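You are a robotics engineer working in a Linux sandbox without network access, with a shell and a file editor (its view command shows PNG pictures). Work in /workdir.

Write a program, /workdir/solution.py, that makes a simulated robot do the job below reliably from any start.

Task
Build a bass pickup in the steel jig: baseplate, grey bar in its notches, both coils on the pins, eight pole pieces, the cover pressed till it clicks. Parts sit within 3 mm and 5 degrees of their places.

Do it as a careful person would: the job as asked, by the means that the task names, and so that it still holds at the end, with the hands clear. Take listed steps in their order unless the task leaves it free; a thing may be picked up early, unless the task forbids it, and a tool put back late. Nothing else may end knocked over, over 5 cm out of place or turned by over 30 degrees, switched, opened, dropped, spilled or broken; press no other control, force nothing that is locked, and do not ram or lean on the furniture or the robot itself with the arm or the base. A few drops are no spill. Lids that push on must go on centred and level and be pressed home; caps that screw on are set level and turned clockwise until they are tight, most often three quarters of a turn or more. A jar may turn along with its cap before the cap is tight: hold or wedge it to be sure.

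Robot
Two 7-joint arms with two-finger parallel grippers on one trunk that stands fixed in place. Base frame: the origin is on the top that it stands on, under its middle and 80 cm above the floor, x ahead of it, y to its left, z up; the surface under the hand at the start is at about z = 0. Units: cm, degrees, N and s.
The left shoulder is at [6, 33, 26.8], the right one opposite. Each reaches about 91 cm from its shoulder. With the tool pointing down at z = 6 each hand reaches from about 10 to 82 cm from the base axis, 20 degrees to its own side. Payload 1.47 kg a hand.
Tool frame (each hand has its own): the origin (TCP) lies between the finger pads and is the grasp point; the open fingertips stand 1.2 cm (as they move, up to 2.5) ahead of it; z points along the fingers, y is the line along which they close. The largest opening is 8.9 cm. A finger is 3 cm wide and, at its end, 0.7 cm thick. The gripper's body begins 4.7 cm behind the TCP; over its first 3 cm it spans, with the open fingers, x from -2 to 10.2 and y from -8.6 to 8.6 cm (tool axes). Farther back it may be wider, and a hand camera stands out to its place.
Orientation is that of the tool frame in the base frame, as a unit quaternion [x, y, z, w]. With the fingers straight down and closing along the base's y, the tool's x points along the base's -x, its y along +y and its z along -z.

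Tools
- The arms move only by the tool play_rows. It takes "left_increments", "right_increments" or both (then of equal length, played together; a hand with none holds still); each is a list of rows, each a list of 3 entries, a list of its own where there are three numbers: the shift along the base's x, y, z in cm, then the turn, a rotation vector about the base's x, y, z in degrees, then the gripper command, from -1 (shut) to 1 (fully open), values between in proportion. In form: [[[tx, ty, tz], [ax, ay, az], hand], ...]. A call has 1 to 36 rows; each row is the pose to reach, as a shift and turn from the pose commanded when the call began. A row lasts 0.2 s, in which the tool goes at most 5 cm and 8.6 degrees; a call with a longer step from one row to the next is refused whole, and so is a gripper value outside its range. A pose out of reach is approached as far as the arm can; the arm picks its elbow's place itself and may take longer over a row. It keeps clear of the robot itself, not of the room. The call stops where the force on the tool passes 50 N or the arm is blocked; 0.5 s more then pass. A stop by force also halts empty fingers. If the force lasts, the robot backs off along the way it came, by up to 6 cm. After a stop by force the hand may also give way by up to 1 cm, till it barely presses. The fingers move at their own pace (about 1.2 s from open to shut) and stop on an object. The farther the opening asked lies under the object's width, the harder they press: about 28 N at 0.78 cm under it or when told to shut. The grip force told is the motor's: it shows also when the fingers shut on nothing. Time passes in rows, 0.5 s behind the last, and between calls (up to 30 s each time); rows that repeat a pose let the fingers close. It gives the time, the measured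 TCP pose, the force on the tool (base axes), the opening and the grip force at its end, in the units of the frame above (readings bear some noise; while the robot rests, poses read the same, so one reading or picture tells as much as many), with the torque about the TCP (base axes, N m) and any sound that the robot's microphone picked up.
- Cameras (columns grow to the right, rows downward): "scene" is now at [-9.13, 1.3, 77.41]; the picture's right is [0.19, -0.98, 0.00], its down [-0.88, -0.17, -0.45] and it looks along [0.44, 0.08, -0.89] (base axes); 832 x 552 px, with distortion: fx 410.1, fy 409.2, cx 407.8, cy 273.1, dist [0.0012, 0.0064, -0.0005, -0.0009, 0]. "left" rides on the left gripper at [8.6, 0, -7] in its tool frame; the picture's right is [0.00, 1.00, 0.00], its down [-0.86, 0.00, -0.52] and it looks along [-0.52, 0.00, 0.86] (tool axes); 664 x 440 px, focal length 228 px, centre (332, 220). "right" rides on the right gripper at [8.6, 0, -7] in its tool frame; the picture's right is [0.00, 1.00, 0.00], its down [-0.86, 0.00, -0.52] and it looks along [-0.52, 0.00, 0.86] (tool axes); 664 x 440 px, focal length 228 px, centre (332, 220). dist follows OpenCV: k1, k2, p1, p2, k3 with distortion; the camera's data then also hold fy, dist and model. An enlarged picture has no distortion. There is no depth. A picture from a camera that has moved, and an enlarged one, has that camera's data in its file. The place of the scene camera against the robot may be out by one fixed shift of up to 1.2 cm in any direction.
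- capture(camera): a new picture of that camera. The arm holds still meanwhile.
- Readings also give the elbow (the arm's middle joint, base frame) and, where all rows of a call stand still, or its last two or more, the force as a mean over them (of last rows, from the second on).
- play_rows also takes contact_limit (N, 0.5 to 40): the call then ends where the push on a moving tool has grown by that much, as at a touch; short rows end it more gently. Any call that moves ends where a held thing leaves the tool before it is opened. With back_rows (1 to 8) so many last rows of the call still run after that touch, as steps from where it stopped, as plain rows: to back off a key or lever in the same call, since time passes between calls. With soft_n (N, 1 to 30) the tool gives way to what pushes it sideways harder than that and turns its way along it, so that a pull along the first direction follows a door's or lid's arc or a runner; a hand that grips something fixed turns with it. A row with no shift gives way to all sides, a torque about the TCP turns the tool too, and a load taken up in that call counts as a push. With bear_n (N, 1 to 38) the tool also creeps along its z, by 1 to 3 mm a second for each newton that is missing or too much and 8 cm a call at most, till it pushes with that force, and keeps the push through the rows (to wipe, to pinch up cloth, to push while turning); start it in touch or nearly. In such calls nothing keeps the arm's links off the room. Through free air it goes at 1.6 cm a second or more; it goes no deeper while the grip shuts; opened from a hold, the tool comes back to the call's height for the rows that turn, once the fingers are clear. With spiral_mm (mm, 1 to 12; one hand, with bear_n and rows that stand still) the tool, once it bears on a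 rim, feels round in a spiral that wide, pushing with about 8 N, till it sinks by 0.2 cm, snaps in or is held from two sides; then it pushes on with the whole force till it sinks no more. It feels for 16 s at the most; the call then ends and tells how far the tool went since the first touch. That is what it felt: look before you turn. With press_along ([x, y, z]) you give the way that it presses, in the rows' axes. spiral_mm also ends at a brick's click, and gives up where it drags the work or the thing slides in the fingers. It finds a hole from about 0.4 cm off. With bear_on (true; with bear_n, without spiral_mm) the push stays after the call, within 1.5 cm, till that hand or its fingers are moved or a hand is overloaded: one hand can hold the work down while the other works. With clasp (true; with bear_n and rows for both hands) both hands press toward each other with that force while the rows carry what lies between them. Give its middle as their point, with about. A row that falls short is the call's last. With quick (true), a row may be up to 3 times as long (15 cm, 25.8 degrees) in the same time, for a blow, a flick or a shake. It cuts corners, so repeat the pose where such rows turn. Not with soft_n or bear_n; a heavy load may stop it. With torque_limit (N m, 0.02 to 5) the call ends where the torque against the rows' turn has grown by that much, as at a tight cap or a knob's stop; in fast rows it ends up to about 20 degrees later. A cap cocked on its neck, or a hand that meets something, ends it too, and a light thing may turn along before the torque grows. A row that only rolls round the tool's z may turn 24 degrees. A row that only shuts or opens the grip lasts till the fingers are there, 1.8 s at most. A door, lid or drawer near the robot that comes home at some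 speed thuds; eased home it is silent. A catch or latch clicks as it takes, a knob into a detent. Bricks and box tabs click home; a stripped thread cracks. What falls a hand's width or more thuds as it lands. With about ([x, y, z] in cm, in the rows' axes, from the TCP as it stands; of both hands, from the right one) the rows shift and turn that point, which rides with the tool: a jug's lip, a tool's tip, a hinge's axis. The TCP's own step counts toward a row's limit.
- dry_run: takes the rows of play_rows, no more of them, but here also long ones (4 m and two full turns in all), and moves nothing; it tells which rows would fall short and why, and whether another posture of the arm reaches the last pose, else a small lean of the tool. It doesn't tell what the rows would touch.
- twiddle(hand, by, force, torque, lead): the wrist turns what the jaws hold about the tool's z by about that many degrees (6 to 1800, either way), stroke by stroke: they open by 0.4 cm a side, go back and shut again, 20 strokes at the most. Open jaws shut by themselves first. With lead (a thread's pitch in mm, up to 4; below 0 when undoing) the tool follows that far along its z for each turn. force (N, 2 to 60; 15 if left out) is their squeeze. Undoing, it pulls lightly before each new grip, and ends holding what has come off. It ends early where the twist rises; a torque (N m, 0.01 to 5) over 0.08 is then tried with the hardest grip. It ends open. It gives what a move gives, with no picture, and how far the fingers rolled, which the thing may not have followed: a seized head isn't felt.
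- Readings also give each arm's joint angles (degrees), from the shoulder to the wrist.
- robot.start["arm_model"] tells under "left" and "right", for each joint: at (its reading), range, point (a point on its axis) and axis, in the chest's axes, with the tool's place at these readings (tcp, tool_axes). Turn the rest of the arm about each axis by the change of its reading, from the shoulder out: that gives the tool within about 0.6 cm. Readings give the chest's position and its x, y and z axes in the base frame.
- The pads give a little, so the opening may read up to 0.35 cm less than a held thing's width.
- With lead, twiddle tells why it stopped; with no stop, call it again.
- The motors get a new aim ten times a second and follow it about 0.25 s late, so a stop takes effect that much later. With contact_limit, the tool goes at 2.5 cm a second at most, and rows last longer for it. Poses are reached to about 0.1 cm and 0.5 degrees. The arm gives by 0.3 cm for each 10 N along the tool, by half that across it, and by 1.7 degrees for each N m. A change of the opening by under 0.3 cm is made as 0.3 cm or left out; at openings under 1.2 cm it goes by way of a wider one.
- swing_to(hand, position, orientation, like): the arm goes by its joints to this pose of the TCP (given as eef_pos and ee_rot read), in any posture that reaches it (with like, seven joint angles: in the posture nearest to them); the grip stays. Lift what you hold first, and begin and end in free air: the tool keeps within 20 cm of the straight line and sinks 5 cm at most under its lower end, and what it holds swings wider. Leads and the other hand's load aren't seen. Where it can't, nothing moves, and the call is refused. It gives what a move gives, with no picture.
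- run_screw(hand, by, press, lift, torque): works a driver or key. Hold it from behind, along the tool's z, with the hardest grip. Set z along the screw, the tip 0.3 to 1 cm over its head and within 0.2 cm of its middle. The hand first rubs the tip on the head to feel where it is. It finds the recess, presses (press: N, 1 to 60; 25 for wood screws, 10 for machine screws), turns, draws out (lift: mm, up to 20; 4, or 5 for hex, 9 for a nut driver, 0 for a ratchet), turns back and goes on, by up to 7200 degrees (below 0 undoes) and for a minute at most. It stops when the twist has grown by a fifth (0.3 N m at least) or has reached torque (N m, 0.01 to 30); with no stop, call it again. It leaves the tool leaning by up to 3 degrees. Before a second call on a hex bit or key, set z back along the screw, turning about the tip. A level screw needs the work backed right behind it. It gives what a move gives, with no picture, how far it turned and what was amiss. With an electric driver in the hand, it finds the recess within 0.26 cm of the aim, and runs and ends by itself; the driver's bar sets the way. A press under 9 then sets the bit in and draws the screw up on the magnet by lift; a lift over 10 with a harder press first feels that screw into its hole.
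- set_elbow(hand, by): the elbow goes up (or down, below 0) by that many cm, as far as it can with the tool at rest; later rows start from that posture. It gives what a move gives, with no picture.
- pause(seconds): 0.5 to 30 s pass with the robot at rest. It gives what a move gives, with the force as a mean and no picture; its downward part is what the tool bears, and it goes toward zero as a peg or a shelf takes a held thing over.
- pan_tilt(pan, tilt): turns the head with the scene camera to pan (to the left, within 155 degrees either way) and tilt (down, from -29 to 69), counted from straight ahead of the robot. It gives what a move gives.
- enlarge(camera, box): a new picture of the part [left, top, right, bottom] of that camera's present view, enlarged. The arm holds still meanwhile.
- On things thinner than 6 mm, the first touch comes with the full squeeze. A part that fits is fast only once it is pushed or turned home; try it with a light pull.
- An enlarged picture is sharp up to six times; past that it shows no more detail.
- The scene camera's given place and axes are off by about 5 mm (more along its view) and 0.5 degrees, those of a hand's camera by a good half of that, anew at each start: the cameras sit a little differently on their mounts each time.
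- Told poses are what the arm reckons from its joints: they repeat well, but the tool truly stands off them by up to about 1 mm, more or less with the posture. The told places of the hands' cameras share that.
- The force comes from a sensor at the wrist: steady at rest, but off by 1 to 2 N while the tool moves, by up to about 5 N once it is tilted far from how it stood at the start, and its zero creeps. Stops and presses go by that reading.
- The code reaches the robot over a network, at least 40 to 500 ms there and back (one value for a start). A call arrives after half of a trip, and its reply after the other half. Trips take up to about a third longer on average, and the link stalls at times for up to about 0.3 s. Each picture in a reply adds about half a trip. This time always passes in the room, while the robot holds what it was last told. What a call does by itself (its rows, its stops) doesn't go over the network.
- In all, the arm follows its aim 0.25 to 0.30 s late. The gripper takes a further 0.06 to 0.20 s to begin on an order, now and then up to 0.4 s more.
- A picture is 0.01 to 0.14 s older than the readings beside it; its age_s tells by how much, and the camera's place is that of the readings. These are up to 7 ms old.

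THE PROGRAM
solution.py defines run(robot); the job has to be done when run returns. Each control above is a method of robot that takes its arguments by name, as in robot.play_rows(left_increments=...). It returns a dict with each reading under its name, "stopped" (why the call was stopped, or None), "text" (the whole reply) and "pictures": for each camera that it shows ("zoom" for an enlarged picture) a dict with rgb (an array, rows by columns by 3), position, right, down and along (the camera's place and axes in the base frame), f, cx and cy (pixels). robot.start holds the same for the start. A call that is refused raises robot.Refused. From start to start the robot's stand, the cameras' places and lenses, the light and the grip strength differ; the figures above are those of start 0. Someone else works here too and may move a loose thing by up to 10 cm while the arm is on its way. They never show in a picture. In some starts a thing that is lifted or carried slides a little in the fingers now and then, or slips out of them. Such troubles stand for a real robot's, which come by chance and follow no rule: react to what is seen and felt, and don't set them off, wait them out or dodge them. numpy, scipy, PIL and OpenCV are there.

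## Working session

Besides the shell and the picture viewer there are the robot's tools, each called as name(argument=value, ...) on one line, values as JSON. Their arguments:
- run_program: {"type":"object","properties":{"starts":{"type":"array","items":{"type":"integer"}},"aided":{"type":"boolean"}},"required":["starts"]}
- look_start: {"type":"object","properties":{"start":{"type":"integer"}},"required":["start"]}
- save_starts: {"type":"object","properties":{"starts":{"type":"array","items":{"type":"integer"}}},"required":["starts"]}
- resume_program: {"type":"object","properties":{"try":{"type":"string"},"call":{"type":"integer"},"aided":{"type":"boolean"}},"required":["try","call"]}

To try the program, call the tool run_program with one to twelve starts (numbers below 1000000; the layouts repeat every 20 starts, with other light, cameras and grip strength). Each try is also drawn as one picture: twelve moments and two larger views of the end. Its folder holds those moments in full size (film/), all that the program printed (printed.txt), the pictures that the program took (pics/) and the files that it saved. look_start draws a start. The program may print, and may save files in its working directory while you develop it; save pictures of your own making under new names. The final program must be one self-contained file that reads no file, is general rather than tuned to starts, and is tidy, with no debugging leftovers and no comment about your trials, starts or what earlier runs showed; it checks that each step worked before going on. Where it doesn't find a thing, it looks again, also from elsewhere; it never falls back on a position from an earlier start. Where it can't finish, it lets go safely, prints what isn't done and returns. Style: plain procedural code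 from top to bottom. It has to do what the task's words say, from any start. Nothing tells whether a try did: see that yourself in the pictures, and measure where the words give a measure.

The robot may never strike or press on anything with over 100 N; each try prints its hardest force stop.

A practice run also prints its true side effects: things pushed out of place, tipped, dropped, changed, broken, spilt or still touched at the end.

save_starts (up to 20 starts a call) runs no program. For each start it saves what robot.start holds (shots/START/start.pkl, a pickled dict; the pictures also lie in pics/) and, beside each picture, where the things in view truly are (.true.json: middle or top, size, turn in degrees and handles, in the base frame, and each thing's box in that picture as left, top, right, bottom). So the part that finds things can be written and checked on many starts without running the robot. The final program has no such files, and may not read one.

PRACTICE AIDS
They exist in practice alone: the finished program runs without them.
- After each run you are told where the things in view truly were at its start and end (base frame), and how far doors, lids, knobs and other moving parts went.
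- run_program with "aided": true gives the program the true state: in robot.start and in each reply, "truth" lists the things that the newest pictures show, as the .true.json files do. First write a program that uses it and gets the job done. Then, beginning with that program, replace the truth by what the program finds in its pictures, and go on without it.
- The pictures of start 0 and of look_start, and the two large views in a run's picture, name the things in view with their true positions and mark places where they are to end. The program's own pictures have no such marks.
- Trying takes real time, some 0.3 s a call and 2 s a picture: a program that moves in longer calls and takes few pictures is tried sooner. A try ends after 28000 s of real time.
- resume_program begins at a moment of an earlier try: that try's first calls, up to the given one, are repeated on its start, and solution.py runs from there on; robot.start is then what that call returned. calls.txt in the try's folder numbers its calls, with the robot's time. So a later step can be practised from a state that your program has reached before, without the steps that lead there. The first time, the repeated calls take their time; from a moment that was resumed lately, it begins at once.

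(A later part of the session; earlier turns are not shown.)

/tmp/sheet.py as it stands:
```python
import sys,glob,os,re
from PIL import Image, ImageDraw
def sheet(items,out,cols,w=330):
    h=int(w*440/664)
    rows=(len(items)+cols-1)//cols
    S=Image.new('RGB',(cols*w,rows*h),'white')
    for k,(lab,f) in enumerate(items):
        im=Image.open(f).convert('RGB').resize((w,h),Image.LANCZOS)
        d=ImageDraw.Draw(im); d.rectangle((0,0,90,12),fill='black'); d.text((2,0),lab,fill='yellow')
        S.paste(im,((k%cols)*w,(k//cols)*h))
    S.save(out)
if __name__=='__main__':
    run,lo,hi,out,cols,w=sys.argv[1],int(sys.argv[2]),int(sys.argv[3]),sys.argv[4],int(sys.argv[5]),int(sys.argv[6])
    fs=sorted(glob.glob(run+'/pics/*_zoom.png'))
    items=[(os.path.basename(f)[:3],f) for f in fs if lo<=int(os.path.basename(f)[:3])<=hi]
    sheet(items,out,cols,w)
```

View /tmp/s103.png

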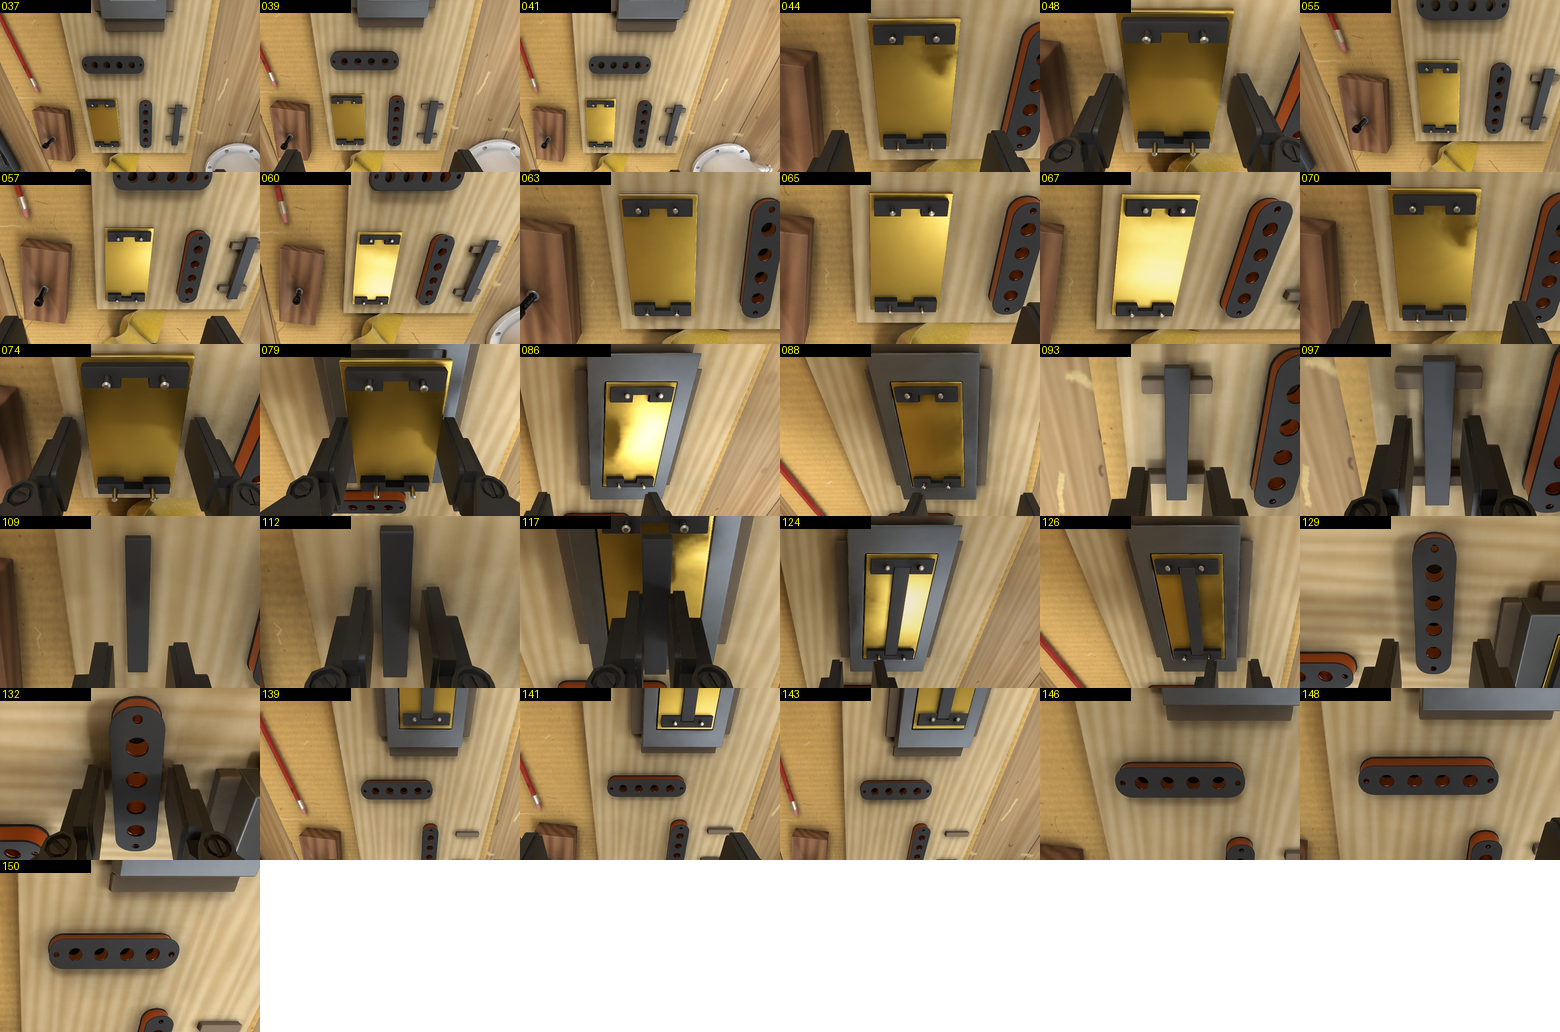

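View /tmp/s104.png

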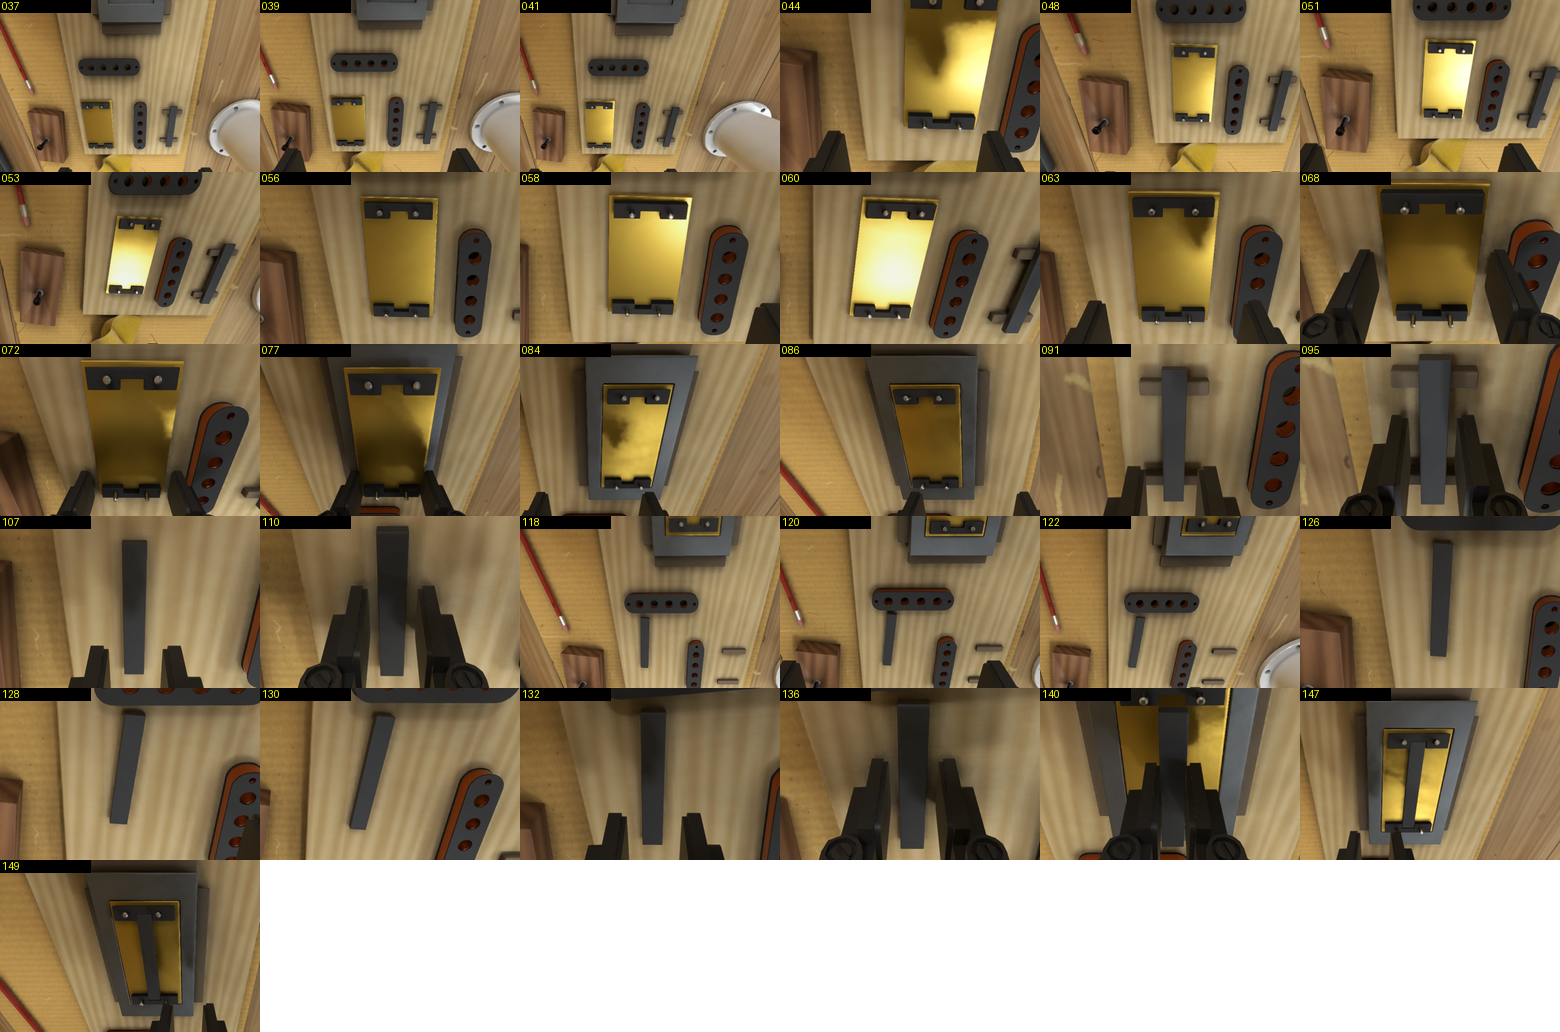

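```bash
cd /workdir && python3 /tmp/sheet.py runs/045_start206 233 300 /tmp/s206.png 6 260; python3 /tmp/sheet.py runs/045_start208 123 240 /tmp/s208a.png 6 260; python3 /tmp/sheet.py runs/045_start208 324 392 /tmp/s208b.png 6 260; python3 /tmp/sheet.py runs/045_start211 176 430 /tmp/s211.png 8 200
```

```text
(no output)
```

View /tmp/s206.png

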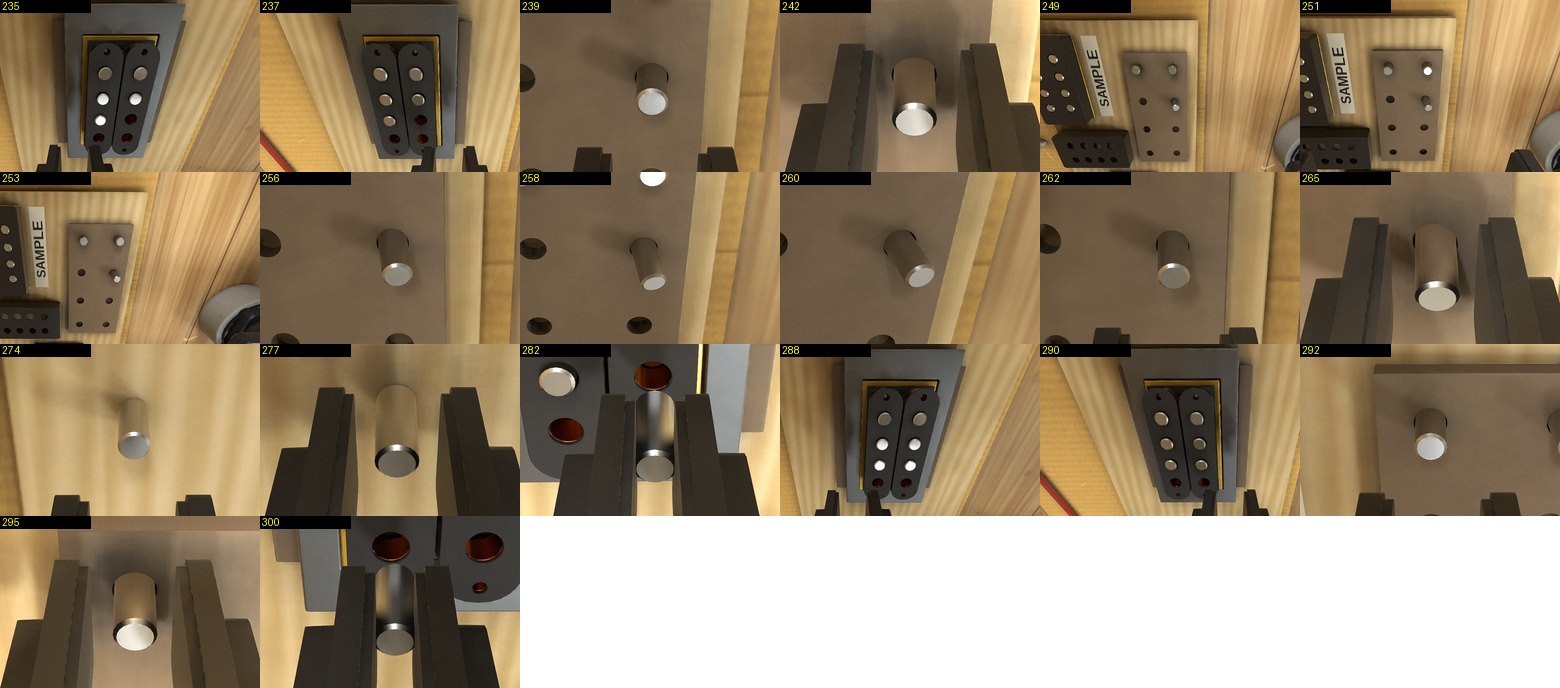

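View /tmp/s208a.png

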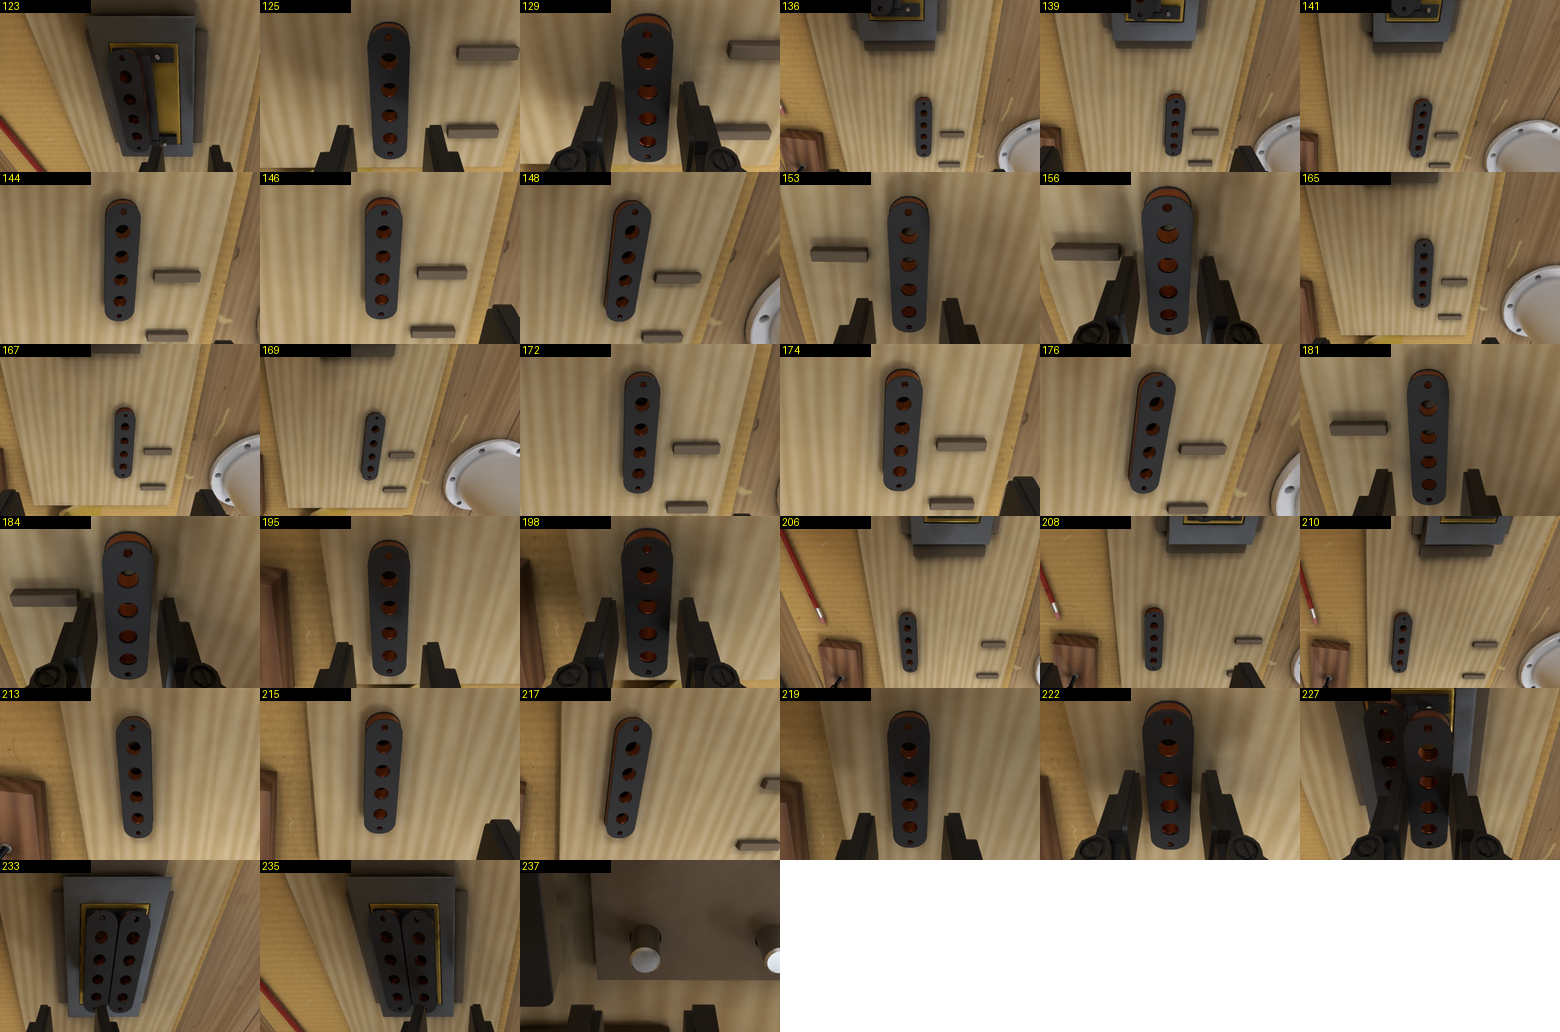

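View /tmp/s208b.png

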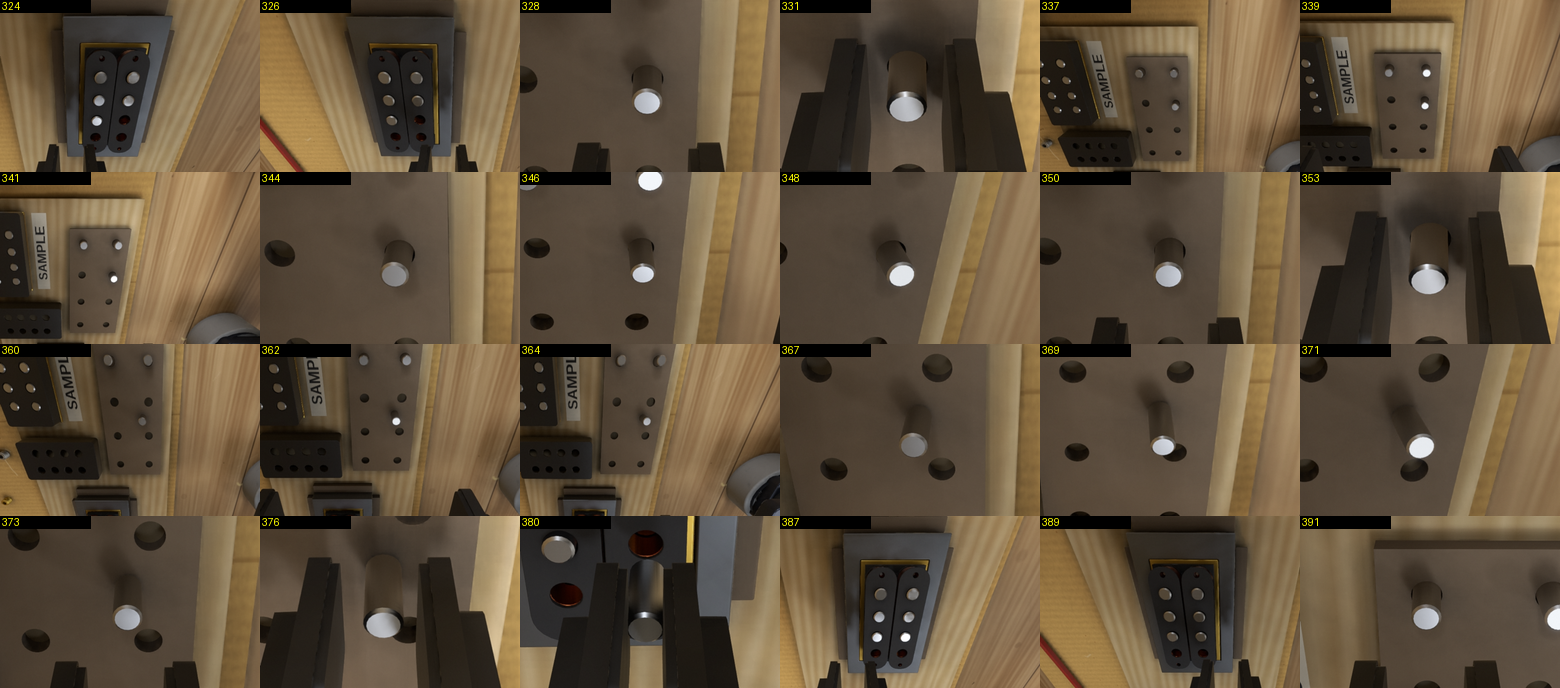

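View /tmp/s211.png

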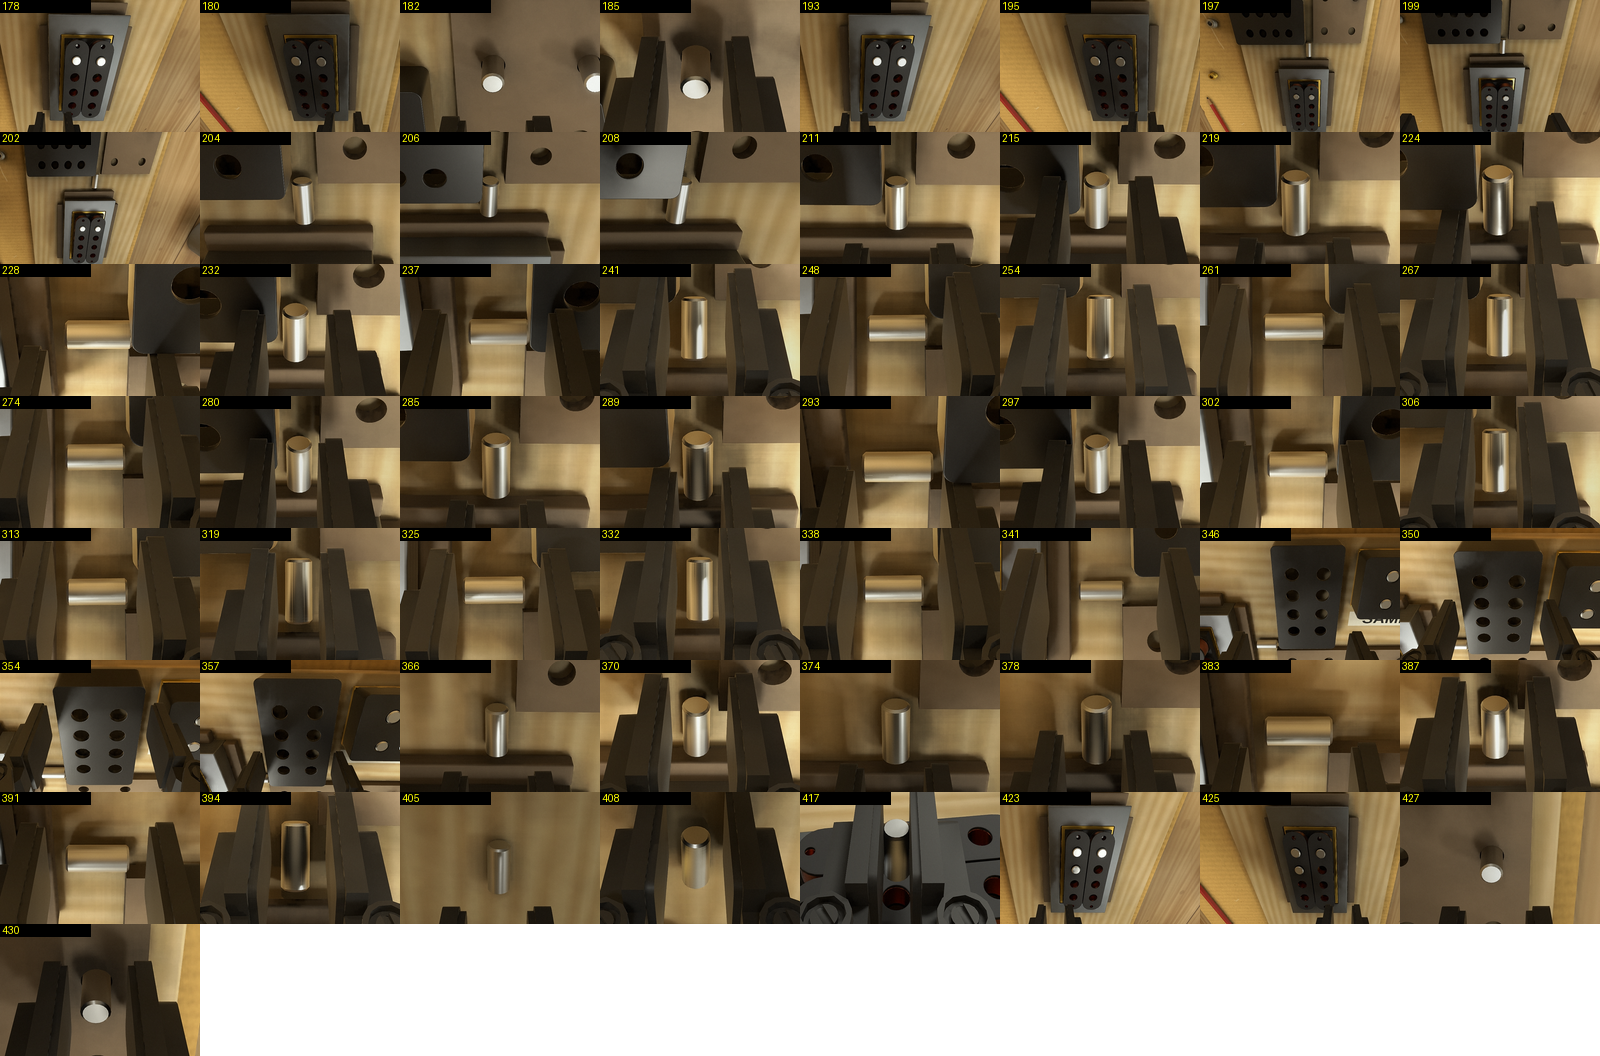

